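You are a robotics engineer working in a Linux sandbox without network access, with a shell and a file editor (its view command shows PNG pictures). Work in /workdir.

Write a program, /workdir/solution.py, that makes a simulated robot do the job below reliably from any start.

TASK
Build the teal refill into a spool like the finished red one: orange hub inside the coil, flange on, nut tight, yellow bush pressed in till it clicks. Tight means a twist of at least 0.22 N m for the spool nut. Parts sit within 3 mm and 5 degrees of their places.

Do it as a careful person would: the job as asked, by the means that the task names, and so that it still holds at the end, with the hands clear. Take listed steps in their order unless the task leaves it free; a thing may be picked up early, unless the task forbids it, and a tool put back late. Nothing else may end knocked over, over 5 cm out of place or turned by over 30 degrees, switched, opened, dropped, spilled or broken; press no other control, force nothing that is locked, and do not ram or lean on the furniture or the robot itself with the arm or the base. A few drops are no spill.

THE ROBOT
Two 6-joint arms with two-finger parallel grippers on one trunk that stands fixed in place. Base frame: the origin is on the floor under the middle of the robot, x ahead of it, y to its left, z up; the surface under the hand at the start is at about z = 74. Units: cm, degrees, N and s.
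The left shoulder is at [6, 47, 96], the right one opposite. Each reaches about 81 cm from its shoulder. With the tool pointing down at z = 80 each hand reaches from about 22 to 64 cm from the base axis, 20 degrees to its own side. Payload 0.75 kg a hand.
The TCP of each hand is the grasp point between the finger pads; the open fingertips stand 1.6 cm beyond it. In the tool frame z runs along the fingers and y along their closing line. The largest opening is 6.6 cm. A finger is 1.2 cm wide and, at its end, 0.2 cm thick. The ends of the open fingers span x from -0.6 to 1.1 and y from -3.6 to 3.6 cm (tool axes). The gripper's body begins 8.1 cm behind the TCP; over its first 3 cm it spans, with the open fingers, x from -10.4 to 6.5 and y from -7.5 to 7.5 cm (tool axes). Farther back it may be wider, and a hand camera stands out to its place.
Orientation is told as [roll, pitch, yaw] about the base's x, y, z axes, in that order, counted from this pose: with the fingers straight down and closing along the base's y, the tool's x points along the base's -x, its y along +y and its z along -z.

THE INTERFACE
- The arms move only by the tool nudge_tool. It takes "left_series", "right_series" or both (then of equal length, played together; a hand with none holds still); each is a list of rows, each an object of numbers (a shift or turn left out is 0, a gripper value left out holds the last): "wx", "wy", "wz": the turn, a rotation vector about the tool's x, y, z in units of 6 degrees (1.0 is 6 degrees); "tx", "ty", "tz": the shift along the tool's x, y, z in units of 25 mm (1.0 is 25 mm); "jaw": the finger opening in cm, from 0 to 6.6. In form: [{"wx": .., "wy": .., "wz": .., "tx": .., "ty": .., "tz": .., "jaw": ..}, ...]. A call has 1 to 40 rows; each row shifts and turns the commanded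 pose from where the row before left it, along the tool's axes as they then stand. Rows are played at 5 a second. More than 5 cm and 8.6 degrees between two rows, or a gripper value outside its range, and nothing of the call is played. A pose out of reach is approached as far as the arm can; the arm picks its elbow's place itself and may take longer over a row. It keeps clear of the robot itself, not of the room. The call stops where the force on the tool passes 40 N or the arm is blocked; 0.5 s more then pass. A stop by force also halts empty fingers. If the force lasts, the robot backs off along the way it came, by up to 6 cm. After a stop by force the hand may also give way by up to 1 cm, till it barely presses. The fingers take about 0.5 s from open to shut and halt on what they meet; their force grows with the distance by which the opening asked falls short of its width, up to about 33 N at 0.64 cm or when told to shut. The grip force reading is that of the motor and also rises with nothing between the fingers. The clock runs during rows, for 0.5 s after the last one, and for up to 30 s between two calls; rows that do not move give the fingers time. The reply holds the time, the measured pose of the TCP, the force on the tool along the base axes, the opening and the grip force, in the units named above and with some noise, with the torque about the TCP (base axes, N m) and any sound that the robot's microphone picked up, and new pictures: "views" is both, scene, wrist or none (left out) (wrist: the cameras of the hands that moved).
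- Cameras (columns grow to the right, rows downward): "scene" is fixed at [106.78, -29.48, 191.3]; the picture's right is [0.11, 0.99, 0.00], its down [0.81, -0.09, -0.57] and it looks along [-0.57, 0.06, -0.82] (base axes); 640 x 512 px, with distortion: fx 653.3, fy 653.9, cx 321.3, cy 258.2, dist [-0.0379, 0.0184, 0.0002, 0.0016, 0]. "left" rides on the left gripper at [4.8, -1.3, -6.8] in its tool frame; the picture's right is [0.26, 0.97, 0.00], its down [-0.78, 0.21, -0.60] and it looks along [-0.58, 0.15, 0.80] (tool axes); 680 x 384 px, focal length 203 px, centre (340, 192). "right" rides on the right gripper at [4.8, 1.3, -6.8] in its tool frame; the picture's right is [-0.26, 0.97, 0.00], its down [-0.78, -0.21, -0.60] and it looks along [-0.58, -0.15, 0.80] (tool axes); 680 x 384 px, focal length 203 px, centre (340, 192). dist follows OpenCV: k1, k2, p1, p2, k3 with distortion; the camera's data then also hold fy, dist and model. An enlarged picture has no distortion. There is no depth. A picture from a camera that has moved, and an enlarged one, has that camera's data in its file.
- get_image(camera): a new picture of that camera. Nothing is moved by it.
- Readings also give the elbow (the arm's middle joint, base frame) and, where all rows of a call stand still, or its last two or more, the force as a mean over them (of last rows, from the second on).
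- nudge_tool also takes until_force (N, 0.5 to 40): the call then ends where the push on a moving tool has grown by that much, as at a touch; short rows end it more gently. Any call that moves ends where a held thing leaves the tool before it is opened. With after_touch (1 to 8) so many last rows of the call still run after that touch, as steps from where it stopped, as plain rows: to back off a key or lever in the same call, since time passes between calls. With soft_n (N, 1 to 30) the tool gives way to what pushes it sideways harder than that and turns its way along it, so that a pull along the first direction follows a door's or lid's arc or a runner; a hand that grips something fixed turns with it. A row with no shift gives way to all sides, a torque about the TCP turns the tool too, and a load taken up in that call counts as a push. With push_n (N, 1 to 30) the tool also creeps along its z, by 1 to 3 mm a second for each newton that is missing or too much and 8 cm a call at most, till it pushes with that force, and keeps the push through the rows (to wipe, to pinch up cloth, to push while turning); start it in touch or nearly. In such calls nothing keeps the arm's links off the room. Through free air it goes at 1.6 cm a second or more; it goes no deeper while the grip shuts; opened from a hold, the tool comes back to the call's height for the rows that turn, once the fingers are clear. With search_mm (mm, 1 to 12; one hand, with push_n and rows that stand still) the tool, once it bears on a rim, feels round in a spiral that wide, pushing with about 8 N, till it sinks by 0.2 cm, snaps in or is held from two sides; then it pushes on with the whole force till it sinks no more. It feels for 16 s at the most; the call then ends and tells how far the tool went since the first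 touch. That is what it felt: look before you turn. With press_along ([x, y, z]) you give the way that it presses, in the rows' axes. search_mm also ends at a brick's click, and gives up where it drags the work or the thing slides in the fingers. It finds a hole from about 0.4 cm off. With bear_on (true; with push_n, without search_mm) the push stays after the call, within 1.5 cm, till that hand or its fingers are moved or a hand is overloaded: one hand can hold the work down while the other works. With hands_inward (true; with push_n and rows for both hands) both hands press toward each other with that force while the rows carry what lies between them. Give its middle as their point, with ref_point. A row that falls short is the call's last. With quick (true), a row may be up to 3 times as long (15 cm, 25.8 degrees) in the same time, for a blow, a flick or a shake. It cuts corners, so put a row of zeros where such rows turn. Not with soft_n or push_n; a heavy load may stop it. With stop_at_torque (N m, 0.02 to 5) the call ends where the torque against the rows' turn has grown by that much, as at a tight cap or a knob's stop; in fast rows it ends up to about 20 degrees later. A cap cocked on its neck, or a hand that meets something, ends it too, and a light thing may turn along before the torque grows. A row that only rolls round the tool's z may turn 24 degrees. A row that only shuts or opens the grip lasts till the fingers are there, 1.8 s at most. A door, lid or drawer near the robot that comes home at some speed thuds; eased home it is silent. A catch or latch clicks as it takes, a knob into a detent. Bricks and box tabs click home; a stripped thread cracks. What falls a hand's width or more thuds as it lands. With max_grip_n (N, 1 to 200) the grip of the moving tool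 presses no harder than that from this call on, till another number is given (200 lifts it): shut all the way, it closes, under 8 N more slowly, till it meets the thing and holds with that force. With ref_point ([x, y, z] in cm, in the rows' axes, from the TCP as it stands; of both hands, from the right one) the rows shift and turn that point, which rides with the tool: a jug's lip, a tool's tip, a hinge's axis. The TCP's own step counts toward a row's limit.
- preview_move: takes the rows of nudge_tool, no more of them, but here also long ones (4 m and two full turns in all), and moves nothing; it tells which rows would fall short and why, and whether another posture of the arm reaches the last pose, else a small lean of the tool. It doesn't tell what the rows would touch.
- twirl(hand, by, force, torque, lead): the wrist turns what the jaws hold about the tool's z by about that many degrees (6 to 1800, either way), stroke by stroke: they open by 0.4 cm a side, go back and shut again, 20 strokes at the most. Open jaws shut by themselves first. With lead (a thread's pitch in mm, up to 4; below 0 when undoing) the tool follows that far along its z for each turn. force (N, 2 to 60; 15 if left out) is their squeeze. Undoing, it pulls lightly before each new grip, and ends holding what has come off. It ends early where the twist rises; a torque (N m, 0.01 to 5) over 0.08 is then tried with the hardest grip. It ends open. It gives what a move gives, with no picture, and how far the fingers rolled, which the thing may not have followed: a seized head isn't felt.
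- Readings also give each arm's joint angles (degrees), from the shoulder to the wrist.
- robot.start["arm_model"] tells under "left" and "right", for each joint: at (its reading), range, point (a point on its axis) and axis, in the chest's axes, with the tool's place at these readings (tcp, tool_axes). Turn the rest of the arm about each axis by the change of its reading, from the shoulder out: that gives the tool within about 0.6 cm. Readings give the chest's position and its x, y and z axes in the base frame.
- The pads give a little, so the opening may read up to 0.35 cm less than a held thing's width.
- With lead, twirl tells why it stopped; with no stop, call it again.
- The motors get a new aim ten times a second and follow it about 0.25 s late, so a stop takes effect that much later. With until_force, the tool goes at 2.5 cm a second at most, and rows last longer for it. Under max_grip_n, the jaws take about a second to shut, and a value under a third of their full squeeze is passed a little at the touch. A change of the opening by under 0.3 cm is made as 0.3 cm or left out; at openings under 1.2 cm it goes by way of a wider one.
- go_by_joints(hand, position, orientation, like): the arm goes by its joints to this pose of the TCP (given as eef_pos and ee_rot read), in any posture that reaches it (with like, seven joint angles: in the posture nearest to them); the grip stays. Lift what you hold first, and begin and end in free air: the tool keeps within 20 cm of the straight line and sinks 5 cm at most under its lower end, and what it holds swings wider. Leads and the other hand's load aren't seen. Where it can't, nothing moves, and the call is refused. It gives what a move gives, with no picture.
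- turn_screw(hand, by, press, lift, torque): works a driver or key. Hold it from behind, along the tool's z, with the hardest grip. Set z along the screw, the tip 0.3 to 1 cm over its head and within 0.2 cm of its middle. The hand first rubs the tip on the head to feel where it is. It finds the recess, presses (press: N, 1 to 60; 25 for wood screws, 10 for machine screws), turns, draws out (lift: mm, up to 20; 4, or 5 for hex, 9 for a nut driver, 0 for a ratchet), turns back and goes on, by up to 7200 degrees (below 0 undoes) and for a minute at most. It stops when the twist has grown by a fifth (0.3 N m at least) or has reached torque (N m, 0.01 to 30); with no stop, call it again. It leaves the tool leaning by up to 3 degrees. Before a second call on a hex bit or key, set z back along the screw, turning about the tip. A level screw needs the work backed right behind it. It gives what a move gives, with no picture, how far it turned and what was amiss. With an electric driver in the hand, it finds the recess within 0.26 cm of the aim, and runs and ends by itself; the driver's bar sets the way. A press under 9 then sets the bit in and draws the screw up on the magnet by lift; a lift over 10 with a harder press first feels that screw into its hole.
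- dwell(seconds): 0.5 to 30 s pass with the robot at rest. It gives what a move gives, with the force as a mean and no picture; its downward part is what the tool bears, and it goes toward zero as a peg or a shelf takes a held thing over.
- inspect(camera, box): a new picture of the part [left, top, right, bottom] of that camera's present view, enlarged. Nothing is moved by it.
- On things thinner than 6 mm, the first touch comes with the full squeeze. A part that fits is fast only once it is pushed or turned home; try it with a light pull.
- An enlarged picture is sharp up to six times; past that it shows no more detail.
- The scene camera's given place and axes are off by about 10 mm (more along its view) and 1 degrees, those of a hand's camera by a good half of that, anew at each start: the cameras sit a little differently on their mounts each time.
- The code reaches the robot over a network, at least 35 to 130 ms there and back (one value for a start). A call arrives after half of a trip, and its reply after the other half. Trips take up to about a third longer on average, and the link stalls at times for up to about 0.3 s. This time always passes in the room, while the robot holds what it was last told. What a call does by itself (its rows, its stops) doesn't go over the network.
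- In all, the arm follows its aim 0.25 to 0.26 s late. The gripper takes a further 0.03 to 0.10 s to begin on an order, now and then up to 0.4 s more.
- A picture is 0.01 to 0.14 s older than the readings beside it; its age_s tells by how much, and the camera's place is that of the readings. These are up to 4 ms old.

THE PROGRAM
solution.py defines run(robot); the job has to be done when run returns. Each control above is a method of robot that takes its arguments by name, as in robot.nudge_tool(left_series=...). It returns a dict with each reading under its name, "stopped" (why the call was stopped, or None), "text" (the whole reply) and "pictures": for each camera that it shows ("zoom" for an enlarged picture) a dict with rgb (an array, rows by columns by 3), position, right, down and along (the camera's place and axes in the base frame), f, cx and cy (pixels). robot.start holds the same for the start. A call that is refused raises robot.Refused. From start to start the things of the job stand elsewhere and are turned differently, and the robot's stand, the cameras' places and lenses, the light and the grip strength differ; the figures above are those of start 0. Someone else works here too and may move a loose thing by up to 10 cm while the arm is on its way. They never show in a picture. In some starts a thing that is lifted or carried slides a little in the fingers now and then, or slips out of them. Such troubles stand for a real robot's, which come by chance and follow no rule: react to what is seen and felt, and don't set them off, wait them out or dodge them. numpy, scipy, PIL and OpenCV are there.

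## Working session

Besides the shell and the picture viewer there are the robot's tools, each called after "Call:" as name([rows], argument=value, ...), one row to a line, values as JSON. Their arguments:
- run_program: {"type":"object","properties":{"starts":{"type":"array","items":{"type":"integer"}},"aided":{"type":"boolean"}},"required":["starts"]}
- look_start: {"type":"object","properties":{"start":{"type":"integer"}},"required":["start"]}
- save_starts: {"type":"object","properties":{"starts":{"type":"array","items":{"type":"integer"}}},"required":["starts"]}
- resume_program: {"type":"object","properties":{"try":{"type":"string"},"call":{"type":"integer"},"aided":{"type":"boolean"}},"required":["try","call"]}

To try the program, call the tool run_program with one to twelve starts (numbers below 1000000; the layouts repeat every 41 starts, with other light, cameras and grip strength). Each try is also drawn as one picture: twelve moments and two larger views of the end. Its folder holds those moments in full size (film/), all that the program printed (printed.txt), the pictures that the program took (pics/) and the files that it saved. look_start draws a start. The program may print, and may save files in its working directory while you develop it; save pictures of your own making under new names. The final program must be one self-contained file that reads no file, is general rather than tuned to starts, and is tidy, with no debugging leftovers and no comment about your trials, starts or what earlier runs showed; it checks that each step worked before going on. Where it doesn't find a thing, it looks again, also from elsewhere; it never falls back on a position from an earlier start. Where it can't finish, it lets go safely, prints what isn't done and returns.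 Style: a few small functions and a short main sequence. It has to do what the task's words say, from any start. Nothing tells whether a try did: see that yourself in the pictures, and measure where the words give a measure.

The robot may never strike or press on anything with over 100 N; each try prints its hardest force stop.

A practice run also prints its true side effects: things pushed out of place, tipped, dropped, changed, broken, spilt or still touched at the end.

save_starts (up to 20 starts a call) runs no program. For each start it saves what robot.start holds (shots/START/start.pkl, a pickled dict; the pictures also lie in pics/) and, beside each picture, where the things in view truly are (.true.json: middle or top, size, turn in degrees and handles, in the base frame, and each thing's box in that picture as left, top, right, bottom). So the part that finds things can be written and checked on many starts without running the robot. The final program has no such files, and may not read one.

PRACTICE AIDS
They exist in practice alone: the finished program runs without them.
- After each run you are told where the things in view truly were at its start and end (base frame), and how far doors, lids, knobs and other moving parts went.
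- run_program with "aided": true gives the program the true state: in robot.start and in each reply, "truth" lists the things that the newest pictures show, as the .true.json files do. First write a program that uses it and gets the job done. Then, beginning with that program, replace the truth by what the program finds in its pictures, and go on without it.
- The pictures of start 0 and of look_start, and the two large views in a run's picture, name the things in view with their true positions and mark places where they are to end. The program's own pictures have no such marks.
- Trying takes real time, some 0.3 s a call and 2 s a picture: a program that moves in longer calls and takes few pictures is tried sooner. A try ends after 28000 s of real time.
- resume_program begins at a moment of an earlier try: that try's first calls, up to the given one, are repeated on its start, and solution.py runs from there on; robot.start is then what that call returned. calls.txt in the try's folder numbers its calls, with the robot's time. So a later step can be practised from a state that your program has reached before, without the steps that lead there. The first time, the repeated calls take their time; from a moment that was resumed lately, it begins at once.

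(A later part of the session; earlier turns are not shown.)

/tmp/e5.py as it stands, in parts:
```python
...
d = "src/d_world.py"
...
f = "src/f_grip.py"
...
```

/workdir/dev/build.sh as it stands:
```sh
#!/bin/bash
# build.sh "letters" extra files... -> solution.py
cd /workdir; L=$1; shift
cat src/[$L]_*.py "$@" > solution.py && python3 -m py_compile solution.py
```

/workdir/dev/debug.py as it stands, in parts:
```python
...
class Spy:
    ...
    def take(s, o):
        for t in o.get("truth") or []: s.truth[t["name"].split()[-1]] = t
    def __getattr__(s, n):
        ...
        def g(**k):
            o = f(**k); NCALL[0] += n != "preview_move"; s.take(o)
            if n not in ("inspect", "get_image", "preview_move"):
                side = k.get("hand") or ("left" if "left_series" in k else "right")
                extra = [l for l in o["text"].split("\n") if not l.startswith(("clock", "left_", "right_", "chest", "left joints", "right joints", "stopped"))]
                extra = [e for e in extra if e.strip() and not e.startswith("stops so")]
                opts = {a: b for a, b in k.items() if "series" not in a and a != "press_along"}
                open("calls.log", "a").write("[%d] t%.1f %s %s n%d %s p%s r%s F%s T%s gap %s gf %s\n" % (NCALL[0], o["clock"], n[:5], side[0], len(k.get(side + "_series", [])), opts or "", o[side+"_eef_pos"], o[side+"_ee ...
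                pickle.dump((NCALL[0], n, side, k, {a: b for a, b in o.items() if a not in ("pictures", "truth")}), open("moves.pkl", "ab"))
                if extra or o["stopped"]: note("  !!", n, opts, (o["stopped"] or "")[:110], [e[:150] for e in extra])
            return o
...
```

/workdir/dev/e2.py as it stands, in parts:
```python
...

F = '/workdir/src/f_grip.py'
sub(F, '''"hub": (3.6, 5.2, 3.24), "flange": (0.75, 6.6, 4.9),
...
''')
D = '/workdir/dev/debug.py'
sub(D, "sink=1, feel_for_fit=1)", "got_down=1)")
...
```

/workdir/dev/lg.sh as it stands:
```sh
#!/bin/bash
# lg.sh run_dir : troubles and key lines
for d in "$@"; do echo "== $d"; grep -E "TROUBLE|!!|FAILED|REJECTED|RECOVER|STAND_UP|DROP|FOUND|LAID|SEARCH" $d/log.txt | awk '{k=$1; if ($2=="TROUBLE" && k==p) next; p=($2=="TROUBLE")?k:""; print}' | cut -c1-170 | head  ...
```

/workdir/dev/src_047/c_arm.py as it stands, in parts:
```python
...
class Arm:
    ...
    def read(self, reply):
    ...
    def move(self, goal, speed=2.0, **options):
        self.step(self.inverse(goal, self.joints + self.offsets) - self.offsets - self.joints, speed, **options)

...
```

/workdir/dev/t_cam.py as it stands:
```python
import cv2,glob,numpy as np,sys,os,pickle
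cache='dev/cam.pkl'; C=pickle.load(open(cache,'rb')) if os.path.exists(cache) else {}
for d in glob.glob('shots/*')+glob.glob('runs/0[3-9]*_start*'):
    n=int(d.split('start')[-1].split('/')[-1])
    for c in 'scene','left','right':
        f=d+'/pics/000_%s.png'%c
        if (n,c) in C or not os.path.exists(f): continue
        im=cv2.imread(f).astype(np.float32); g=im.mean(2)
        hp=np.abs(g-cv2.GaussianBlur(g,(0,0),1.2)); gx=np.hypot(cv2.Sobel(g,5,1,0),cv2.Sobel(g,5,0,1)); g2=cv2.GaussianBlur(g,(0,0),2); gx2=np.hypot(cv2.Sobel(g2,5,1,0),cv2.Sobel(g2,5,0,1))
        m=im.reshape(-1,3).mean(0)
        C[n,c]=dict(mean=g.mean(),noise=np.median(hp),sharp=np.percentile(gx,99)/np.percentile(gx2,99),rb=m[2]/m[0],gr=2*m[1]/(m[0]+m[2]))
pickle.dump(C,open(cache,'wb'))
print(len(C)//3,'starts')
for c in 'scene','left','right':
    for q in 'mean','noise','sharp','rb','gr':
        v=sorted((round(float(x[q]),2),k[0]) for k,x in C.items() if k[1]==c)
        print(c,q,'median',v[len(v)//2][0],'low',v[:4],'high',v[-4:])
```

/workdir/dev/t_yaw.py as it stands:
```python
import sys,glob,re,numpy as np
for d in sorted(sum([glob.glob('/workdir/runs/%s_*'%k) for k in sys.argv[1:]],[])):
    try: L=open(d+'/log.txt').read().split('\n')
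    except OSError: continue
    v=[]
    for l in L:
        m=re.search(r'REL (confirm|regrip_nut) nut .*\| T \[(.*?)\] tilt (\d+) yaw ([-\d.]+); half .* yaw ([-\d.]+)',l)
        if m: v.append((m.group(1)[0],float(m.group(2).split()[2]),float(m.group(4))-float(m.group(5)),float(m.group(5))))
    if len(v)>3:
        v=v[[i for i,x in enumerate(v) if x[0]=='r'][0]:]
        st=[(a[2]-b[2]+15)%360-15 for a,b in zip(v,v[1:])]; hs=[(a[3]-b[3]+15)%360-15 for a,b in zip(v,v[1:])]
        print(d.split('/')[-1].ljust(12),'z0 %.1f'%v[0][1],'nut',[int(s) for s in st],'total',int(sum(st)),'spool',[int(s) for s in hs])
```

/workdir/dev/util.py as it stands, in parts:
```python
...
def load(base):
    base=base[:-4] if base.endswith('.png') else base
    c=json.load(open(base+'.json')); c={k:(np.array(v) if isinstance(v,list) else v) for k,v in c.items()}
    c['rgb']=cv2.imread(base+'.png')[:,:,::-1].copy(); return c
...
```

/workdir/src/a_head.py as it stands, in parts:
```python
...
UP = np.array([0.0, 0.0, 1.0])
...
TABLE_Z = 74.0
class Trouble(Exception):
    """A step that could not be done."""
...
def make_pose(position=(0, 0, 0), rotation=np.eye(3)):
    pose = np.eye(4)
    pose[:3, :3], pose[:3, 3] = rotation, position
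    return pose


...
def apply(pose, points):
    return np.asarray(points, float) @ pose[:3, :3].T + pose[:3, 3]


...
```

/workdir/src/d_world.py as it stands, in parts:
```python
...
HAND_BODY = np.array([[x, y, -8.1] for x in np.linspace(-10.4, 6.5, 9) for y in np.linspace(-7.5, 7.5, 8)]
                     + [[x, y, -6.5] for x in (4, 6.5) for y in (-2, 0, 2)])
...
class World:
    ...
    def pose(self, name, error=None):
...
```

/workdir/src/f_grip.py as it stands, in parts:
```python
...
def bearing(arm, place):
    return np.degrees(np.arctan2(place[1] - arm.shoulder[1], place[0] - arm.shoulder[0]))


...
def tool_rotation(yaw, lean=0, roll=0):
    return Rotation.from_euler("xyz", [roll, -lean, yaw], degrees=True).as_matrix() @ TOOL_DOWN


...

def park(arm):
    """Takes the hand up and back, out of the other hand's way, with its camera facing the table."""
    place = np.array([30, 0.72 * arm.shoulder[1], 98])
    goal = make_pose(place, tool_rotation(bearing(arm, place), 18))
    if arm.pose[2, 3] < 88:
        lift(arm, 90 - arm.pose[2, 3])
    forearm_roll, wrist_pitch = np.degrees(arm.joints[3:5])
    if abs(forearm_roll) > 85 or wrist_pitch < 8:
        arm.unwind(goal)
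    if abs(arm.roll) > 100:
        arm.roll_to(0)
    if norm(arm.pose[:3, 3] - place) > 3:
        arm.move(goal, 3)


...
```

```bash
cd /workdir && cp -r src dev/src_051 && python3 - <<'E'
def sub(p,a,b):
    s=open(p).read(); assert s.count(a)==1,(p,a); open(p,'w').write(s.replace(a,b))
sub('src/f_grip.py','''def park(arm):
    """Takes the hand up and back, out of the other hand's way, with its camera facing the table."""
    place = np.array([30, 0.72 * arm.shoulder[1], 98])
    goal = make_pose(place, tool_rotation(bearing(arm, place), 18))
''','''def in_the_way(arm, pose):
    """The share of the hand that, at this pose, hides the table within reach from the scene camera."""
    eye = np.array(arm.robot.start["pictures"]["scene"]["position"])
    points = apply(pose, np.vstack([HAND_BODY, HAND_BODY - 14 * UP]))
    shadow = eye + (points - eye) * (eye[2] - TABLE_Z) / np.maximum(eye[2] - points[:, 2:], 1)
    return (np.abs(shadow[:, :2] - [48, -14]) < [18, 44]).all(1).mean()


def park(arm):
    """Takes the hand up and back, out of the other hand's way. It faces the table unless it would hide it."""
    inward, outward = (make_pose(place, tool_rotation(bearing(arm, place), 18))
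                       for place in ([30, 0.72 * arm.shoulder[1], 98], [30, 1.28 * arm.shoulder[1], 98]))
    goal = outward if in_the_way(arm, outward) < in_the_way(arm, inward) - 0.3 else inward
''')
sub('src/f_grip.py','''    if norm(arm.pose[:3, 3] - place) > 3:
        arm.move(goal, 3)''','''    if norm((arm.pose - goal)[:3, 3]) > 3:
        arm.move(goal, 3)''')
sub('dev/debug.py','''            o = f(**k); NCALL[0] += n != "preview_move"; s.take(o)
''','''            o = f(**k); NCALL[0] += n != "preview_move"; s.take(o)
            if o.get("clock", 0) > 1200: raise RuntimeError("dev time guard")
''')
E
dev/build.sh abcdefg dev/debug.py
```

```text
(no output)
```

Call:
run_program(starts=[166,52,217,261], aided=true)

```text
start 166: the program ran to its end; ended at 571 s after 430 calls; force stops 0; side effects: none; picture: runs/052_start166/film.png
truly, at the start (base frame, cm): empty spool half middle [53.5, -32.4, 77.8], turned 97.0 degrees; teal refill coil middle [54.0, -7.7, 75.8], turned 86.0 degrees; orange hub middle [58.4, 7.7, 76.7], turned -84.0 degrees; top flange middle [60.2, -50.0, 74.9], turned -81.0 degrees; spool nut middle [51.2, 7.0, 75.1], turned -84.0 degrees; yellow bush middle [45.8, 6.4, 75.5], turned -84.0 degrees
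truly, at the end (base frame, cm): empty spool half middle [56.8, -32.5, 77.8], turned -102.0 degrees; teal refill coil middle [56.8, -32.5, 76.2], turned -138.0 degrees; top flange middle [56.7, -32.5, 78.9], turned 99.0 degrees; spool nut middle [56.8, -32.5, 80.5], turned 13.0 degrees; yellow bush middle [56.8, -32.5, 81.6], turned -135.0 degrees

start 52: the program ran to its end; ended at 786 s after 409 calls; force stops 0; side effects: none; picture: runs/052_start52/film.png
truly, at the start (base frame, cm): empty spool half middle [43.3, -27.5, 77.8], turned -174.0 degrees; teal refill coil middle [40.0, -9.5, 75.8], turned 151.0 degrees; orange hub middle [47.6, 7.0, 76.7], turned -90.0 degrees; top flange middle [36.8, -52.3, 74.9], turned 37.0 degrees; spool nut middle [40.3, 7.0, 75.1], turned -90.0 degrees; yellow bush middle [34.9, 7.0, 75.5], turned -90.0 degrees; purple parts tray middle [42.1, 7.0, 74.7], turned -90.0 degrees; finished red spool middle [68.5, -37.0, 78.3], turned -76.0 degrees
truly, at the end (base frame, cm): empty spool half middle [45.4, -26.7, 77.8], turned -21.0 degrees; teal refill coil middle [45.5, -26.7, 76.2], turned -74.0 degrees; orange hub middle [45.5, -26.7, 77.3], turned 11.0 degrees; top flange middle [45.5, -26.7, 78.9], turned -116.0 degrees; spool nut middle [45.4, -26.7, 80.5], turned 28.0 degrees; yellow bush middle [45.4, -26.7, 81.6], turned -127.0 degrees; purple parts tray middle [42.1, 7.0, 74.7], turned -90.0 degrees; finished red spool middle [68.5, -37.0, 78.3], turned -76.0 degrees

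start 217: the program ran to its end; ended at 772 s after 414 calls; force stops 0; side effects: none; picture: runs/052_start217/film.png
truly, at the start (base frame, cm): empty spool half middle [46.4, -32.2, 77.8], turned -72.0 degrees; teal refill coil middle [43.6, -9.9, 75.8], turned -50.0 degrees; orange hub middle [48.8, 7.2, 76.7], turned -88.0 degrees; top flange middle [49.1, -52.2, 74.9], turned 75.0 degrees; spool nut middle [41.5, 7.0, 75.1], turned -88.0 degrees; yellow bush middle [36.1, 6.8, 75.5], turned -88.0 degrees; purple parts tray middle [43.3, 7.0, 74.7], turned -88.0 degrees
truly, at the end (base frame, cm): empty spool half middle [48.3, -31.4, 77.8], turned 103.0 degrees; teal refill coil middle [48.3, -31.4, 76.2], turned 101.0 degrees; orange hub middle [48.3, -31.4, 77.3], turned 46.0 degrees; top flange middle [48.3, -31.3, 78.9], turned -81.0 degrees; spool nut middle [48.3, -31.4, 80.5], turned 29.0 degrees; yellow bush middle [48.3, -31.4, 81.6], turned -130.0 degrees; purple parts tray middle [43.5, 7.3, 74.7], turned -88.0 degrees

start 261: the program ran to its end; ended at 486 s after 401 calls; force stops 0; side effects: none; picture: runs/052_start261/film.png
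truly, at the start (base frame, cm): empty spool half middle [56.3, -31.7, 77.8], turned 19.0 degrees; teal refill coil middle [50.0, -11.1, 75.8], turned -171.0 degrees; orange hub middle [57.8, 7.4, 76.7], turned -85.0 degrees; top flange middle [58.3, -53.9, 74.9], turned 160.0 degrees; spool nut middle [50.5, 6.8, 75.1], turned -85.0 degrees; yellow bush middle [45.1, 6.4, 75.5], turned -85.0 degrees
truly, at the end (base frame, cm): empty spool half middle [57.7, -24.0, 77.8], turned 154.0 degrees; teal refill coil middle [57.6, -24.0, 76.2], turned -61.0 degrees; orange hub middle [57.6, -23.9, 77.3], turned 4.0 degrees; top flange middle [57.6, -23.9, 78.9], turned -43.0 degrees; spool nut middle [57.7, -24.0, 80.5], turned -7.0 degrees; yellow bush middle [57.7, -24.0, 81.6], turned -114.0 degrees; purple parts tray middle [52.3, 6.9, 74.7], turned -85.0 degrees
```

```bash
cd /workdir; for d in runs/052_*; do N=40 dev/lg.sh $d 2>&1 | grep -v "heard\|search_mm\|twists\|RECOVER" | cut -c1-130 | head -8; done; python3 dev/t_yaw.py 052; grep "REL confirm" runs/052_start166/log.txt | cut -c1-150; grep -A6 "PICK left hub" runs/052_start166/log.txt | cut -c1-130
cat > dev/exp8.py <<'E'

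# ---- forced: the first pick of the coil, the hub and the nut ends in Trouble, and so does put_away's lift
_pick8, _lift8, _done8, _fail8 = pick, lift, set(), [0]
def lift(arm, height, speed=2.0):
    if _fail8[0]: _fail8[0] -= 1; raise Trouble("forced stop")
    _lift8(arm, height, speed)
def pick(world, arm, name, grip):
    if name in _done8 or name not in ("coil", "hub", "nut"): return _pick8(world, arm, name, grip)
    _done8.add(name)
    if name == "hub":
        _pick8(world, arm, name, grip); _fail8[0] = 1; raise Trouble("forced stop in the air")
    _fail8[0] = 2
    _pick8(world, arm, name, grip)
E
dev/build.sh abcdefg dev/debug.py dev/exp8.py
```

```text
== runs/052_start166
== runs/052_start217
[34] SEARCH nut
[48] SEARCH bush
== runs/052_start261
[354] SEARCH flange
== runs/052_start52
[32] SEARCH hub
052_start166 z0 6.4 nut [304, 318, 308, 153, 5] total 1088 spool [2, 4, -2, 167, 30]
052_start217 z0 6.4 nut [308, 315, 306, 169, 3] total 1101 spool [1, 8, -1, 154, 23]
052_start261 z0 6.4 nut [300, 317, 304, 162, 3, 0] total 1086 spool [2, 3, 3, 159, 21, 27]
052_start52  z0 6.4 nut [307, 316, 305, 155, 4] total 1087 spool [1, 2, 4, 166, 31]
[61]   REL confirm coil [-0.06 -0.03  0.4 ] [ 0.35 -0.36] | T [0.   0.   0.39] tilt 0 yaw 61.0; half [53.7, -32.4] yaw 98.0
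[140]   REL confirm hub [-0.06 -0.02  1.07] [ 0.14 -0.1 ] | T [-0.1 -0.1  1. ] tilt 0 yaw -141.0; half [53.7, -32.3] yaw 98.0
[181]   REL confirm flange [ 0.18 -0.06  4.01] [0.26 0.01] | T [0.1  0.   4.04] tilt 0 yaw -60.0; half [55.0, -33.0] yaw 100.0
[256]   REL confirm nut [ 0.03 -0.06  6.33] [0.18 1.37] | T [0.  0.  6.4] tilt 0 yaw -138.0; half [54.7, -33.1] yaw 100.0
[332]   REL confirm nut [ 0.   -0.    5.72] [-0.1  -0.57] | T [0.  0.  5.8] tilt 0 yaw 13.0; half [56.4, -32.6] yaw -101.0
[406]   REL confirm bush [ 0.   -0.01  6.75] [0.44 0.76] | T [0.  0.  6.7] tilt 0 yaw -135.0; half [56.6, -32.6] yaw -102.0
[426]   REL confirm bush [-0.   -0.    6.68] [0.18 0.32] | T [0.  0.  6.6] tilt 0 yaw -135.0; half [56.8, -32.5] yaw -102.0
[64] PICK left hub (np.float64(0.0), 24, 0)
[67]    fit032 wrist hub sh0.85 n217 b1.00 reach6.5 d[-0.59  0.32 -0.38] tilt[0.18 3.65]
[69]    fit033 wrist hub sh0.87 n234 b0.98 reach0.5 d[ 0.02 -0.04 -0.02] tilt[0.25 0.12]
[70]    settle 1: [ 0.28 -0.07  0.13] -> [ 0.03 -0.03  0.31] [-0.  -0.2  0.2]
[72]    fit034 wrist hub sh0.84 n227 b0.93 reach0.4 d[-0.01  0.01 -0.02] tilt[ 0.16 -0.11]
[77]    settle 5: [-0.05 -0.08  0.89] -> [-0.01  0.04 -0.19] [ 1.4  1.8 -0.4]
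[80]    fit035 wrist hub sh0.80 n194 b0.89 reach1.1 d[-0.    0.02  0.09] tilt[-0.   -0.33]
```

Call:
run_program(starts=[65,67], aided=true)

```text
start 65: the program ran to its end; ended at 571 s after 435 calls; force stops 0; side effects: none; picture: runs/053_start65/film.png
truly, at the start (base frame, cm): empty spool half middle [44.1, -33.0, 77.8], turned -108.0 degrees; teal refill coil middle [38.1, -14.7, 75.8], turned -174.0 degrees; orange hub middle [48.8, 1.6, 76.7], turned -84.0 degrees; top flange middle [47.7, -54.6, 74.9], turned 94.0 degrees; spool nut middle [41.5, 0.8, 75.1], turned -84.0 degrees; yellow bush middle [36.2, 0.3, 75.5], turned -84.0 degrees; purple parts tray middle [43.3, 1.0, 74.7], turned -84.0 degrees; finished red spool middle [67.6, -41.2, 78.3], turned -69.0 degrees
truly, at the end (base frame, cm): empty spool half middle [47.1, -32.4, 77.8], turned 76.0 degrees; teal refill coil middle [47.1, -32.5, 76.2], turned -16.0 degrees; orange hub middle [47.1, -32.5, 77.3], turned 74.0 degrees; top flange middle [47.1, -32.5, 78.9], turned -51.0 degrees; spool nut middle [47.1, -32.4, 80.5], turned 61.0 degrees; yellow bush middle [47.1, -32.4, 81.6], turned -122.0 degrees; purple parts tray middle [43.3, 1.1, 74.7], turned -85.0 degrees; finished red spool middle [67.6, -41.2, 78.3], turned -69.0 degrees

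start 67: the program ran to its end; ended at 633 s after 479 calls; force stops 0; side effects: none; picture: runs/053_start67/film.png
truly, at the start (base frame, cm): empty spool half middle [45.3, -36.6, 77.8], turned 174.0 degrees; teal refill coil middle [37.4, -15.5, 75.8], turned 59.0 degrees; orange hub middle [47.5, 1.2, 76.7], turned -93.0 degrees; top flange middle [35.7, -57.2, 74.9], turned -109.0 degrees; spool nut middle [40.2, 1.5, 75.1], turned -93.0 degrees; yellow bush middle [34.8, 1.8, 75.5], turned -92.0 degrees; purple parts tray middle [42.0, 1.5, 74.7], turned -93.0 degrees; finished red spool middle [69.6, -37.3, 78.3], turned -122.0 degrees
truly, at the end (base frame, cm): empty spool half middle [48.2, -34.9, 77.8], turned -28.0 degrees; teal refill coil middle [48.2, -34.9, 76.2], turned -172.0 degrees; orange hub middle [48.2, -34.9, 77.3], turned 33.0 degrees; top flange middle [48.3, -35.0, 78.9], turned 91.0 degrees; spool nut middle [48.2, -34.9, 80.5], turned 22.0 degrees; yellow bush middle [48.2, -34.9, 81.6], turned -140.0 degrees; purple parts tray middle [42.0, 1.3, 74.7], turned -92.0 degrees
```

```bash
cd /workdir && for d in runs/053_*; do N=40 dev/lg.sh $d 2>&1 | grep -v "snap\|click\|search_mm\|twists" | cut -c1-130 | head -14; grep "'push_n': 3}" $d/calls.log | cut -c1-120; done; dev/build.sh abcdefg dev/debug.py
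```

```text
== runs/053_start65
[36] TROUBLE in pick forced stop
[36] RECOVER coil False
[44] SEARCH coil
[96] TROUBLE in put_on forced stop in the air
[96] RECOVER hub False
[104] SEARCH hub
[211] TROUBLE in pick forced stop
[211] RECOVER nut False
[219] SEARCH nut
[38] t37.9 nudge r n30 {'push_n': 3} p[35.59, -11.9, 78.09] r[-7.4, 3.6, 47.2] F[-4.5, -7.6, 6.0] T[0.25, -0.15, 0.09] g
[98] t122.1 nudge r n30 {'push_n': 3} p[48.71, -0.12, 80.28] r[-1.7, -21.1, 81.7] F[-0.9, -0.3, 4.4] T[-0.31, 0.22, 0.11
[213] t288.2 nudge r n30 {'push_n': 3} p[42.16, 0.32, 76.16] r[-3.0, -10.7, 29.3] F[-3.3, -5.8, 7.5] T[-0.24, 0.2, -0.09
== runs/053_start67
[35] TROUBLE in pick forced stop
[35] RECOVER coil False
[43] SEARCH coil
[97] TROUBLE in put_on forced stop in the air
[97] RECOVER hub False
[105] SEARCH hub
[298] TROUBLE in pick forced stop
[298] RECOVER nut False
[306] SEARCH nut
[37] t37.6 nudge r n30 {'push_n': 3} p[34.79, -12.94, 78.23] r[-3.7, 3.1, 45.2] F[0.3, 0.4, 7.9] T[0.03, 0.24, 0.02] gap
[99] t126.8 nudge r n30 {'push_n': 3} p[47.19, -0.43, 80.64] r[0.9, -16.0, 66.4] F[0.4, 0.7, 3.3] T[-0.26, 0.06, 0.05] g
[300] t399.0 nudge r n30 {'push_n': 3} p[40.85, 0.57, 76.12] r[-0.5, -8.7, 23.1] F[-5.0, -7.7, 8.0] T[-0.09, 0.0, -0.02]
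```

Call:
save_starts(starts=[430,431,432,433,434,435,436,437,438,439,471,472,473,474,475,476,477,478,479,480])

```text
shots/430: start.pkl, pics/000_scene.true.json, pics/000_right.true.json, pics/000_left.true.json
shots/431: start.pkl, pics/000_scene.true.json, pics/000_right.true.json, pics/000_left.true.json
shots/432: start.pkl, pics/000_scene.true.json, pics/000_right.true.json, pics/000_left.true.json
shots/433: start.pkl, pics/000_scene.true.json, pics/000_right.true.json, pics/000_left.true.json
shots/434: start.pkl, pics/000_scene.true.json, pics/000_right.true.json, pics/000_left.true.json
shots/435: start.pkl, pics/000_scene.true.json, pics/000_right.true.json, pics/000_left.true.json
shots/436: start.pkl, pics/000_scene.true.json, pics/000_right.true.json, pics/000_left.true.json
shots/437: start.pkl, pics/000_scene.true.json, pics/000_right.true.json, pics/000_left.true.json
shots/438: start.pkl, pics/000_scene.true.json, pics/000_right.true.json, pics/000_left.true.json
shots/439: start.pkl, pics/000_scene.true.json, pics/000_right.true.json, pics/000_left.true.json
shots/471: start.pkl, pics/000_scene.true.json, pics/000_right.true.json, pics/000_left.true.json
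shots/472: start.pkl, pics/000_scene.true.json, pics/000_right.true.json, pics/000_left.true.json
shots/473: start.pkl, pics/000_scene.true.json, pics/000_right.true.json, pics/000_left.true.json
shots/474: start.pkl, pics/000_scene.true.json, pics/000_right.true.json, pics/000_left.true.json
shots/475: start.pkl, pics/000_scene.true.json, pics/000_right.true.json, pics/000_left.true.json
shots/476: start.pkl, pics/000_scene.true.json, pics/000_right.true.json, pics/000_left.true.json
shots/477: start.pkl, pics/000_scene.true.json, pics/000_right.true.json, pics/000_left.true.json
shots/478: start.pkl, pics/000_scene.true.json, pics/000_right.true.json, pics/000_left.true.json
shots/479: start.pkl, pics/000_scene.true.json, pics/000_right.true.json, pics/000_left.true.json
shots/480: start.pkl, pics/000_scene.true.json, pics/000_right.true.json, pics/000_left.true.json
```

Call:
save_starts(starts=[512,513,514,515,516,517,518,519,520,521,553,554,555,556,557,558,559,560,561,562])

```text
shots/512: start.pkl, pics/000_scene.true.json, pics/000_right.true.json, pics/000_left.true.json
shots/513: start.pkl, pics/000_scene.true.json, pics/000_right.true.json, pics/000_left.true.json
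shots/514: start.pkl, pics/000_scene.true.json, pics/000_right.true.json, pics/000_left.true.json
shots/515: start.pkl, pics/000_scene.true.json, pics/000_right.true.json, pics/000_left.true.json
shots/516: start.pkl, pics/000_scene.true.json, pics/000_right.true.json, pics/000_left.true.json
shots/517: start.pkl, pics/000_scene.true.json, pics/000_right.true.json, pics/000_left.true.json
shots/518: start.pkl, pics/000_scene.true.json, pics/000_right.true.json, pics/000_left.true.json
shots/519: start.pkl, pics/000_scene.true.json, pics/000_right.true.json, pics/000_left.true.json
shots/520: start.pkl, pics/000_scene.true.json, pics/000_right.true.json, pics/000_left.true.json
shots/521: start.pkl, pics/000_scene.true.json, pics/000_right.true.json, pics/000_left.true.json
shots/553: start.pkl, pics/000_scene.true.json, pics/000_right.true.json, pics/000_left.true.json
shots/554: start.pkl, pics/000_scene.true.json, pics/000_right.true.json, pics/000_left.true.json
shots/555: start.pkl, pics/000_scene.true.json, pics/000_right.true.json, pics/000_left.true.json
shots/556: start.pkl, pics/000_scene.true.json, pics/000_right.true.json, pics/000_left.true.json
shots/557: start.pkl, pics/000_scene.true.json, pics/000_right.true.json, pics/000_left.true.json
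shots/558: start.pkl, pics/000_scene.true.json, pics/000_right.true.json, pics/000_left.true.json
shots/559: start.pkl, pics/000_scene.true.json, pics/000_right.true.json, pics/000_left.true.json
shots/560: start.pkl, pics/000_scene.true.json, pics/000_right.true.json, pics/000_left.true.json
shots/561: start.pkl, pics/000_scene.true.json, pics/000_right.true.json, pics/000_left.true.json
shots/562: start.pkl, pics/000_scene.true.json, pics/000_right.true.json, pics/000_left.true.json
```

Call:
save_starts(starts=[594,595,596,597,598,599,600,601,602,603,635,636,637,638,639,640,641,642,643,644])

```text
shots/594: start.pkl, pics/000_scene.true.json, pics/000_right.true.json, pics/000_left.true.json
shots/595: start.pkl, pics/000_scene.true.json, pics/000_right.true.json, pics/000_left.true.json
shots/596: start.pkl, pics/000_scene.true.json, pics/000_right.true.json, pics/000_left.true.json
shots/597: start.pkl, pics/000_scene.true.json, pics/000_right.true.json, pics/000_left.true.json
shots/598: start.pkl, pics/000_scene.true.json, pics/000_right.true.json, pics/000_left.true.json
shots/599: start.pkl, pics/000_scene.true.json, pics/000_right.true.json, pics/000_left.true.json
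shots/600: start.pkl, pics/000_scene.true.json, pics/000_right.true.json, pics/000_left.true.json
shots/601: start.pkl, pics/000_scene.true.json, pics/000_right.true.json, pics/000_left.true.json
shots/602: start.pkl, pics/000_scene.true.json, pics/000_right.true.json, pics/000_left.true.json
shots/603: start.pkl, pics/000_scene.true.json, pics/000_right.true.json, pics/000_left.true.json
shots/635: start.pkl, pics/000_scene.true.json, pics/000_right.true.json, pics/000_left.true.json
shots/636: start.pkl, pics/000_scene.true.json, pics/000_right.true.json, pics/000_left.true.json
shots/637: start.pkl, pics/000_scene.true.json, pics/000_right.true.json, pics/000_left.true.json
shots/638: start.pkl, pics/000_scene.true.json, pics/000_right.true.json, pics/000_left.true.json
shots/639: start.pkl, pics/000_scene.true.json, pics/000_right.true.json, pics/000_left.true.json
shots/640: start.pkl, pics/000_scene.true.json, pics/000_right.true.json, pics/000_left.true.json
shots/641: start.pkl, pics/000_scene.true.json, pics/000_right.true.json, pics/000_left.true.json
shots/642: start.pkl, pics/000_scene.true.json, pics/000_right.true.json, pics/000_left.true.json
shots/643: start.pkl, pics/000_scene.true.json, pics/000_right.true.json, pics/000_left.true.json
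shots/644: start.pkl, pics/000_scene.true.json, pics/000_right.true.json, pics/000_left.true.json
```

```bash
cd /workdir && python3 dev/t_cam.py | grep "starts\|mean" ; python3 - <<'E'
import json,glob,numpy as np
ran={int(d.split('start')[-1]) for d in glob.glob('/workdir/runs/03[7-9]*')+glob.glob('/workdir/runs/0[45]*')}
rows=[]
for f in glob.glob('/workdir/shots/*/pics/000_scene.json'):
    n=int(f.split('/pics')[0].split('/')[-1]); c=json.load(open(f)); d=np.array(c['position'])-[50,-18,74]
    if n not in ran: rows.append((n,round(np.degrees(np.arctan2(d[1],d[0]))),round(np.degrees(np.arctan2(d[2],np.hypot(*d[:2])))),round(np.linalg.norm(d)),round(c['f']/np.linalg.norm(d),1)))
for k,t in (1,'az'),(2,'el'),(3,'dist'),(4,'px/cm'):
    r=sorted(rows,key=lambda x:x[k]); print(t,r[:4],r[-4:])
E
python3 dev/t_shots.py 430
```

```text
252 starts
scene mean median 124.01 low [(80.29, 97), (94.68, 428), (98.04, 636), (100.96, 300)] high [(159.32, 246), (161.93, 296), (165.16, 641), (188.33, 21)]
left mean median 111.48 low [(70.96, 637), (73.86, 292), (75.58, 10), (77.13, 521)] high [(148.65, 439), (149.29, 41), (149.62, 246), (150.77, 602)]
right mean median 117.24 low [(86.92, 597), (87.81, 304), (88.19, 257), (88.46, 601)] high [(148.51, 142), (152.41, 439), (153.62, 218), (171.39, 46)]
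az [(638, -105, 53, 103, np.float64(5.0)), (479, -103, 37, 108, np.float64(5.0)), (602, -81, 37, 101, np.float64(5.0)), (301, -77, 48, 92, np.float64(5.5))] [(250, 91, 43, 99, np.float64(5.6)), (513, 92, 44, 132, np.float64(4.9)), (438, 94, 56, 98, np.float64(6.1)), (554, 94, 46, 133, np.float64(4.9))]
el [(602, -81, 37, 101, np.float64(5.0)), (479, -103, 37, 108, np.float64(5.0)), (256, -42, 38, 97, np.float64(5.1)), (637, -21, 39, 96, np.float64(5.7))] [(258, 64, 65, 100, np.float64(5.6)), (173, -22, 66, 98, np.float64(6.5)), (475, 21, 67, 96, np.float64(5.8)), (434, 22, 68, 97, np.float64(5.8))]
dist [(559, 48, 46, 85, np.float64(6.7)), (477, 31, 47, 85, np.float64(6.5)), (413, 19, 48, 86, np.float64(6.1)), (167, 64, 48, 86, np.float64(6.6))] [(224, 42, 59, 135, np.float64(4.8)), (514, -41, 46, 136, np.float64(4.8)), (414, 77, 46, 139, np.float64(4.7)), (555, 39, 42, 168, np.float64(3.9))]
px/cm [(555, 39, 42, 168, np.float64(3.9)), (305, -62, 58, 102, np.float64(4.5)), (288, -46, 59, 100, np.float64(4.6)), (557, -56, 52, 100, np.float64(4.7))] [(419, -21, 47, 91, np.float64(6.8)), (600, 71, 55, 91, np.float64(6.9)), (223, 67, 50, 90, np.float64(7.0)), (260, -7, 47, 87, np.float64(7.0))]
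438 {'half': 'MISS'} 3.0 []
555 {'half': 'MISS', 'flange': 'MISS', 'bush': 'MISS'} None []
600 {'flange': 'MISS'} 3.5 []
601 {'nut': 'MISS'} None []
602 {'coil': 'MISS', 'hub': 'MISS', 'nut': 'MISS', 'bush': 'MISS'} 2.9 []
642 {'coil': 'MISS', 'nut': 'MISS'} None []
643 {'flange': 'MISS'} 5.1 []
```

Call:
run_program(starts=[555,602,479,638,554,438,641,637,434,601,642,600], aided=true)

```text
start 555: the program ran to its end; ended at 628 s after 500 calls; force stops 0; side effects: none; picture: runs/057_start555/film.png
truly, at the start (base frame, cm): empty spool half middle [52.4, -33.8, 77.8], turned -11.0 degrees; teal refill coil middle [55.0, -10.7, 75.8], turned 59.0 degrees; orange hub middle [57.3, 7.6, 76.7], turned -84.0 degrees; top flange middle [45.8, -55.5, 74.9], turned 120.0 degrees; spool nut middle [50.0, 6.8, 75.1], turned -84.0 degrees; yellow bush middle [44.7, 6.3, 75.5], turned -84.0 degrees; purple parts tray middle [51.8, 7.0, 74.7], turned -84.0 degrees
truly, at the end (base frame, cm): empty spool half middle [55.1, -34.3, 77.8], turned 149.0 degrees; teal refill coil middle [55.1, -34.3, 76.2], turned -161.0 degrees; orange hub middle [55.1, -34.2, 77.3], turned 37.0 degrees; top flange middle [55.1, -34.3, 78.9], turned -34.0 degrees; spool nut middle [55.1, -34.3, 80.5], turned 14.0 degrees; yellow bush middle [55.1, -34.3, 81.6], turned -123.0 degrees; purple parts tray middle [51.9, 7.1, 74.7], turned -84.0 degrees

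start 602: the program ran to its end; ended at 414 s after 348 calls; force stops 0; side effects: none; picture: runs/057_start602/film.png
truly, at the start (base frame, cm): empty spool half middle [35.9, -34.6, 77.8], turned 128.0 degrees; teal refill coil middle [39.7, -14.9, 75.8], turned -24.0 degrees; orange hub middle [44.1, 3.0, 76.7], turned -83.0 degrees; top flange middle [42.5, -56.3, 74.9], turned 86.0 degrees; spool nut middle [36.8, 2.0, 75.1], turned -83.0 degrees; yellow bush middle [31.5, 1.3, 75.5], turned -83.0 degrees; purple parts tray middle [38.6, 2.3, 74.7], turned -83.0 degrees; finished red spool middle [64.6, -42.6, 78.3], turned -94.0 degrees
truly, at the end (base frame, cm): empty spool half middle [37.3, -34.0, 77.8], turned -69.0 degrees; teal refill coil middle [37.3, -34.0, 76.2], turned 120.0 degrees; orange hub middle [37.3, -34.0, 77.3], turned 59.0 degrees; top flange middle [37.3, -34.0, 78.9], turned -44.0 degrees; spool nut middle [37.3, -34.0, 80.5], turned 25.0 degrees; yellow bush middle [37.3, -34.0, 81.6], turned -141.0 degrees; purple parts tray middle [38.6, 2.2, 74.7], turned -82.0 degrees; finished red spool middle [64.6, -42.6, 78.3], turned -94.0 degrees

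start 479: the program crashed; ended at 1237 s after 393 calls; force stops 0; side effects: none; picture: runs/057_start479/film.png
truly, at the start (base frame, cm): empty spool half middle [35.9, -34.6, 77.8], turned 128.0 degrees; teal refill coil middle [39.7, -14.9, 75.8], turned -24.0 degrees; orange hub middle [44.1, 3.0, 76.7], turned -83.0 degrees; top flange middle [42.5, -56.3, 74.9], turned 86.0 degrees; spool nut middle [36.8, 2.0, 75.1], turned -83.0 degrees; yellow bush middle [31.5, 1.3, 75.5], turned -83.0 degrees; purple parts tray middle [38.6, 2.3, 74.7], turned -83.0 degrees; finished red spool middle [64.6, -42.6, 78.3], turned -94.0 degrees
truly, at the end (base frame, cm): empty spool half middle [37.2, -33.1, 77.8], turned -63.0 degrees; teal refill coil middle [37.2, -33.1, 76.2], turned 120.0 degrees; top flange middle [37.2, -33.1, 78.9], turned -65.0 degrees; spool nut middle [37.2, -33.1, 80.5], turned 35.0 degrees; yellow bush middle [31.5, 1.4, 75.5], turned -83.0 degrees; purple parts tray middle [38.6, 2.3, 74.7], turned -83.0 degrees; finished red spool middle [64.6, -42.6, 78.3], turned -94.0 degrees
Traceback (most recent call last):
  File "solution.py", line 1455, in run
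    attempt(world, *to_do[0][:2])
    ~~~~~~~^^^^^^^^^^^^^^^^^^^^^^
  File "solution.py", line 1438, in attempt
    recover(world, name, tried % 3 == 1)
    ~~~~~~~^^^^^^^^^^^^^^^^^^^^^^^^^^^^^
  File "solution.py", line 1530, in g
    try: return fn(*a, **k)
                ~~^^^^^^^^^
  File "solution.py", line 1428, in recover
    search(world, name)
    ~~~~~~^^^^^^^^^^^^^
  File "solution.py", line 1530, in g
    try: return fn(*a, **k)
                ~~^^^^^^^^^
  File "solution.py", line 1200, in search
    park(arm)
    ~~~~^^^^^
  File "solution.py", line 914, in park
    arm.move(goal, 3)
    ~~~~~~~~^^^^^^^^^
  File "solution.py", line 471, in move
    self.step(self.inverse(goal, self.joints + self.offsets) - self.offsets - self.joints, speed, **options)
    ~~~~~~~~~^^^^^^^^^^^^^^^^^^^^^^^^^^^^^^^^^^^^^^^^^^^^^^^^^^^^^^^^^^^^^^^^^^^^^^^^^^^^^^^^^^^^^^^^^^^^^^^
  File "solution.py", line 465, in step
    if self.play([row(inv(a) @ b) for a, b in zip(path, path[1:])] + [{}], **options):
       ~~~~~~~~~^^^^^^^^^^^^^^^^^^^^^^^^^^^^^^^^^^^^^^^^^^^^^^^^^^^^^^^^^^^^^^^^^^^^^
  File "solution.py", line 417, in play
    self.read(self.robot.nudge_tool(**{self.side + "_series": rows[first:first + 40]}, **options))
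              ~~~~~~~~~~~~~~~~~~~~~^^^^^^^^^^^^^^^^^^^^^^^^^^^^^^^^^^^^^^^^^^^^^^^^^^^^^^^^^^^^^^
  File "solution.py", line 1478, in g
    if o.get("clock", 0) > 1200: raise RuntimeError("dev time guard")
                                 ^^^^^^^^^^^^^^^^^^^^^^^^^^^^^^^^^^^^
RuntimeError: dev time guard

start 638: the program ran to its end; ended at 638 s after 473 calls; force stops 0; side effects: none; picture: runs/057_start638/film.png
truly, at the start (base frame, cm): empty spool half middle [49.9, -26.2, 77.8], turned -117.0 degrees; teal refill coil middle [42.4, -5.7, 75.8], turned 95.0 degrees; orange hub middle [52.3, 11.1, 76.7], turned -93.0 degrees; top flange middle [52.0, -46.5, 74.9], turned 176.0 degrees; spool nut middle [45.0, 11.5, 75.1], turned -93.0 degrees; yellow bush middle [39.6, 11.9, 75.5], turned -93.0 degrees; purple parts tray middle [46.8, 11.4, 74.7], turned -93.0 degrees
truly, at the end (base frame, cm): empty spool half middle [51.6, -25.5, 77.8], turned 46.0 degrees; teal refill coil middle [51.6, -25.4, 76.2], turned -125.0 degrees; orange hub middle [51.5, -25.5, 77.3], turned 35.0 degrees; top flange middle [51.5, -25.5, 78.9], turned 3.0 degrees; spool nut middle [51.6, -25.5, 80.5], turned 33.0 degrees; yellow bush middle [51.6, -25.5, 81.6], turned -119.0 degrees; purple parts tray middle [46.8, 11.4, 74.7], turned -93.0 degrees

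start 554: the program ran to its end; ended at 563 s after 426 calls; force stops 0; side effects: none; picture: runs/057_start554/film.png
truly, at the start (base frame, cm): empty spool half middle [56.1, -25.1, 77.8], turned -5.0 degrees; teal refill coil middle [59.7, -4.9, 75.8], turned 124.0 degrees; orange hub middle [59.5, 11.4, 76.7], turned -93.0 degrees; top flange middle [55.9, -46.7, 74.9], turned -122.0 degrees; spool nut middle [52.3, 11.7, 75.1], turned -93.0 degrees; yellow bush middle [46.9, 12.0, 75.5], turned -93.0 degrees; purple parts tray middle [54.1, 11.7, 74.7], turned -93.0 degrees
truly, at the end (base frame, cm): empty spool half middle [58.1, -24.6, 77.8], turned 174.0 degrees; teal refill coil middle [58.2, -24.7, 76.2], turned -70.0 degrees; orange hub middle [58.1, -24.7, 77.3], turned 32.0 degrees; top flange middle [58.1, -24.7, 78.9], turned 95.0 degrees; spool nut middle [58.1, -24.6, 80.5], turned 28.0 degrees; yellow bush middle [58.1, -24.6, 81.6], turned -139.0 degrees; purple parts tray middle [54.0, 11.7, 74.7], turned -93.0 degrees

start 438: the program ran to its end; ended at 456 s after 363 calls; force stops 0; side effects: none; picture: runs/057_start438/film.png
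truly, at the start (base frame, cm): empty spool half middle [35.9, -34.6, 77.8], turned 128.0 degrees; teal refill coil middle [39.7, -14.9, 75.8], turned -24.0 degrees; orange hub middle [44.1, 3.0, 76.7], turned -83.0 degrees; top flange middle [42.5, -56.3, 74.9], turned 86.0 degrees; spool nut middle [36.8, 2.0, 75.1], turned -83.0 degrees; yellow bush middle [31.5, 1.3, 75.5], turned -83.0 degrees; purple parts tray middle [38.6, 2.3, 74.7], turned -83.0 degrees; finished red spool middle [64.6, -42.6, 78.3], turned -94.0 degrees
truly, at the end (base frame, cm): empty spool half middle [38.0, -34.0, 77.8], turned -103.0 degrees; teal refill coil middle [37.9, -34.0, 76.2], turned 84.0 degrees; orange hub middle [37.9, -34.0, 77.3], turned 19.0 degrees; top flange middle [37.9, -33.9, 78.9], turned -103.0 degrees; spool nut middle [38.0, -34.0, 80.5], turned 8.0 degrees; yellow bush middle [38.0, -34.0, 81.6], turned -138.0 degrees; purple parts tray middle [38.6, 2.3, 74.7], turned -83.0 degrees; finished red spool middle [64.6, -42.6, 78.3], turned -94.0 degrees

start 641: the program ran to its end; ended at 474 s after 376 calls; force stops 0; side effects: none; picture: runs/057_start641/film.png
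truly, at the start (base frame, cm): empty spool half middle [45.3, -36.6, 77.8], turned 174.0 degrees; teal refill coil middle [37.4, -15.5, 75.8], turned 59.0 degrees; orange hub middle [47.5, 1.2, 76.7], turned -93.0 degrees; top flange middle [35.7, -57.2, 74.9], turned -109.0 degrees; spool nut middle [40.2, 1.5, 75.1], turned -93.0 degrees; yellow bush middle [34.8, 1.8, 75.5], turned -92.0 degrees; purple parts tray middle [42.0, 1.5, 74.7], turned -93.0 degrees; finished red spool middle [69.6, -37.3, 78.3], turned -122.0 degrees
truly, at the end (base frame, cm): empty spool half middle [49.6, -37.8, 77.8], turned -25.0 degrees; teal refill coil middle [49.6, -37.8, 76.2], turned -170.0 degrees; orange hub middle [49.7, -37.7, 77.3], turned 45.0 degrees; top flange middle [49.8, -37.7, 78.9], turned 100.0 degrees; spool nut middle [49.6, -37.8, 80.5], turned 17.0 degrees; yellow bush middle [49.6, -37.8, 81.6], turned -141.0 degrees; purple parts tray middle [42.0, 1.5, 74.7], turned -93.0 degrees

start 637: the program ran to its end; ended at 882 s after 695 calls; force stops 0; side effects: none; picture: runs/057_start637/film.png
truly, at the start (base frame, cm): empty spool half middle [52.4, -33.8, 77.8], turned -11.0 degrees; teal refill coil middle [55.0, -10.7, 75.8], turned 59.0 degrees; orange hub middle [57.3, 7.6, 76.7], turned -84.0 degrees; top flange middle [45.8, -55.5, 74.9], turned 120.0 degrees; spool nut middle [50.0, 6.8, 75.1], turned -84.0 degrees; yellow bush middle [44.7, 6.3, 75.5], turned -84.0 degrees; purple parts tray middle [51.8, 7.0, 74.7], turned -84.0 degrees
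truly, at the end (base frame, cm): empty spool half middle [63.2, -34.3, 77.8], turned 81.0 degrees; teal refill coil middle [63.2, -34.4, 76.2], turned 130.0 degrees; orange hub middle [63.3, -34.4, 77.3], turned -80.0 degrees; top flange middle [63.2, -34.4, 78.9], turned -136.0 degrees; spool nut middle [63.2, -34.3, 80.5], turned -64.0 degrees; yellow bush middle [63.2, -34.3, 81.6], turned -126.0 degrees; purple parts tray middle [51.9, 8.2, 74.7], turned -84.0 degrees

start 434: the program ran to its end; ended at 477 s after 408 calls; force stops 0; side effects: none; picture: runs/057_start434/film.png
truly, at the start (base frame, cm): empty spool half middle [44.1, -33.0, 77.8], turned -108.0 degrees; teal refill coil middle [38.1, -14.7, 75.8], turned -174.0 degrees; orange hub middle [48.8, 1.6, 76.7], turned -84.0 degrees; top flange middle [47.7, -54.6, 74.9], turned 94.0 degrees; spool nut middle [41.5, 0.8, 75.1], turned -84.0 degrees; yellow bush middle [36.2, 0.3, 75.5], turned -84.0 degrees; purple parts tray middle [43.3, 1.0, 74.7], turned -84.0 degrees; finished red spool middle [67.6, -41.2, 78.3], turned -69.0 degrees
truly, at the end (base frame, cm): empty spool half middle [46.5, -32.3, 77.8], turned 34.0 degrees; teal refill coil middle [46.5, -32.4, 76.2], turned -51.0 degrees; orange hub middle [46.6, -32.3, 77.3], turned 38.0 degrees; top flange middle [46.6, -32.3, 78.9], turned -71.0 degrees; spool nut middle [46.5, -32.3, 80.5], turned 24.0 degrees; yellow bush middle [46.5, -32.3, 81.6], turned -141.0 degrees; purple parts tray middle [43.3, 1.1, 74.7], turned -84.0 degrees; finished red spool middle [67.6, -41.2, 78.3], turned -69.0 degrees

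start 601: the program ran to its end; ended at 600 s after 447 calls; force stops 0; side effects: none; picture: runs/057_start601/film.png
truly, at the start (base frame, cm): empty spool half middle [47.6, -28.6, 77.8], turned -89.0 degrees; teal refill coil middle [41.4, -11.2, 75.8], turned 29.0 degrees; orange hub middle [54.1, 6.1, 76.7], turned -86.0 degrees; top flange middle [49.6, -50.4, 74.9], turned 85.0 degrees; spool nut middle [46.8, 5.6, 75.1], turned -86.0 degrees; yellow bush middle [41.4, 5.2, 75.5], turned -86.0 degrees; purple parts tray middle [48.6, 5.7, 74.7], turned -86.0 degrees
truly, at the end (base frame, cm): empty spool half middle [51.1, -28.0, 77.8], turned 60.0 degrees; teal refill coil middle [51.1, -28.0, 76.2], turned 157.0 degrees; orange hub middle [51.1, -28.0, 77.3], turned 7.0 degrees; top flange middle [51.1, -27.9, 78.9], turned -95.0 degrees; spool nut middle [51.1, -28.0, 80.5], turned 4.0 degrees; yellow bush middle [51.1, -28.0, 81.6], turned -137.0 degrees; purple parts tray middle [48.6, 5.7, 74.7], turned -86.0 degrees

start 642: the program ran to its end; ended at 605 s after 467 calls; force stops 0; side effects: none; picture: runs/057_start642/film.png
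truly, at the start (base frame, cm): empty spool half middle [47.6, -28.6, 77.8], turned -89.0 degrees; teal refill coil middle [41.4, -11.2, 75.8], turned 29.0 degrees; orange hub middle [54.1, 6.1, 76.7], turned -86.0 degrees; top flange middle [49.6, -50.4, 74.9], turned 85.0 degrees; spool nut middle [46.8, 5.6, 75.1], turned -86.0 degrees; yellow bush middle [41.4, 5.2, 75.5], turned -86.0 degrees; purple parts tray middle [48.6, 5.7, 74.7], turned -86.0 degrees
truly, at the end (base frame, cm): empty spool half middle [50.8, -27.9, 77.8], turned 53.0 degrees; teal refill coil middle [50.9, -28.0, 76.2], turned 151.0 degrees; orange hub middle [50.8, -28.0, 77.3], turned -6.0 degrees; top flange middle [50.8, -28.0, 78.9], turned -111.0 degrees; spool nut middle [50.8, -27.9, 80.5], turned -9.0 degrees; yellow bush middle [50.8, -27.9, 81.6], turned -119.0 degrees; purple parts tray middle [48.6, 5.7, 74.7], turned -86.0 degrees

start 600: the program ran to its end; ended at 398 s after 327 calls; force stops 0; side effects: none; picture: runs/057_start600/film.png
truly, at the start (base frame, cm): empty spool half middle [45.3, -36.6, 77.8], turned 174.0 degrees; teal refill coil middle [37.4, -15.5, 75.8], turned 59.0 degrees; orange hub middle [47.5, 1.2, 76.7], turned -93.0 degrees; top flange middle [35.7, -57.2, 74.9], turned -109.0 degrees; spool nut middle [40.2, 1.5, 75.1], turned -93.0 degrees; yellow bush middle [34.8, 1.8, 75.5], turned -92.0 degrees; finished red spool middle [69.6, -37.3, 78.3], turned -122.0 degrees; purple parts tray middle [42.0, 1.5, 74.7], turned -93.0 degrees
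truly, at the end (base frame, cm): empty spool half middle [47.4, -35.9, 77.8], turned -26.0 degrees; teal refill coil middle [47.3, -36.0, 76.2], turned -175.0 degrees; orange hub middle [47.3, -35.9, 77.3], turned 33.0 degrees; top flange middle [47.3, -35.9, 78.9], turned 93.0 degrees; spool nut middle [47.4, -35.9, 80.5], turned 22.0 degrees; yellow bush middle [47.4, -35.9, 81.6], turned -140.0 degrees; purple parts tray middle [42.1, 1.5, 74.7], turned -93.0 degrees
```

```bash
cd /workdir; for d in runs/054_*; do N=40 dev/lg.sh $d 2>&1 | grep -v "snap\|click\|search_mm\|twists\|RECOVER" | cut -c1-130 | head -8; done; python3 dev/t_yaw.py 054
```

```text
== runs/054_*
grep: runs/054_*/log.txt: No such file or directory
grep: runs/054_*/log.txt: No such file or directory
```

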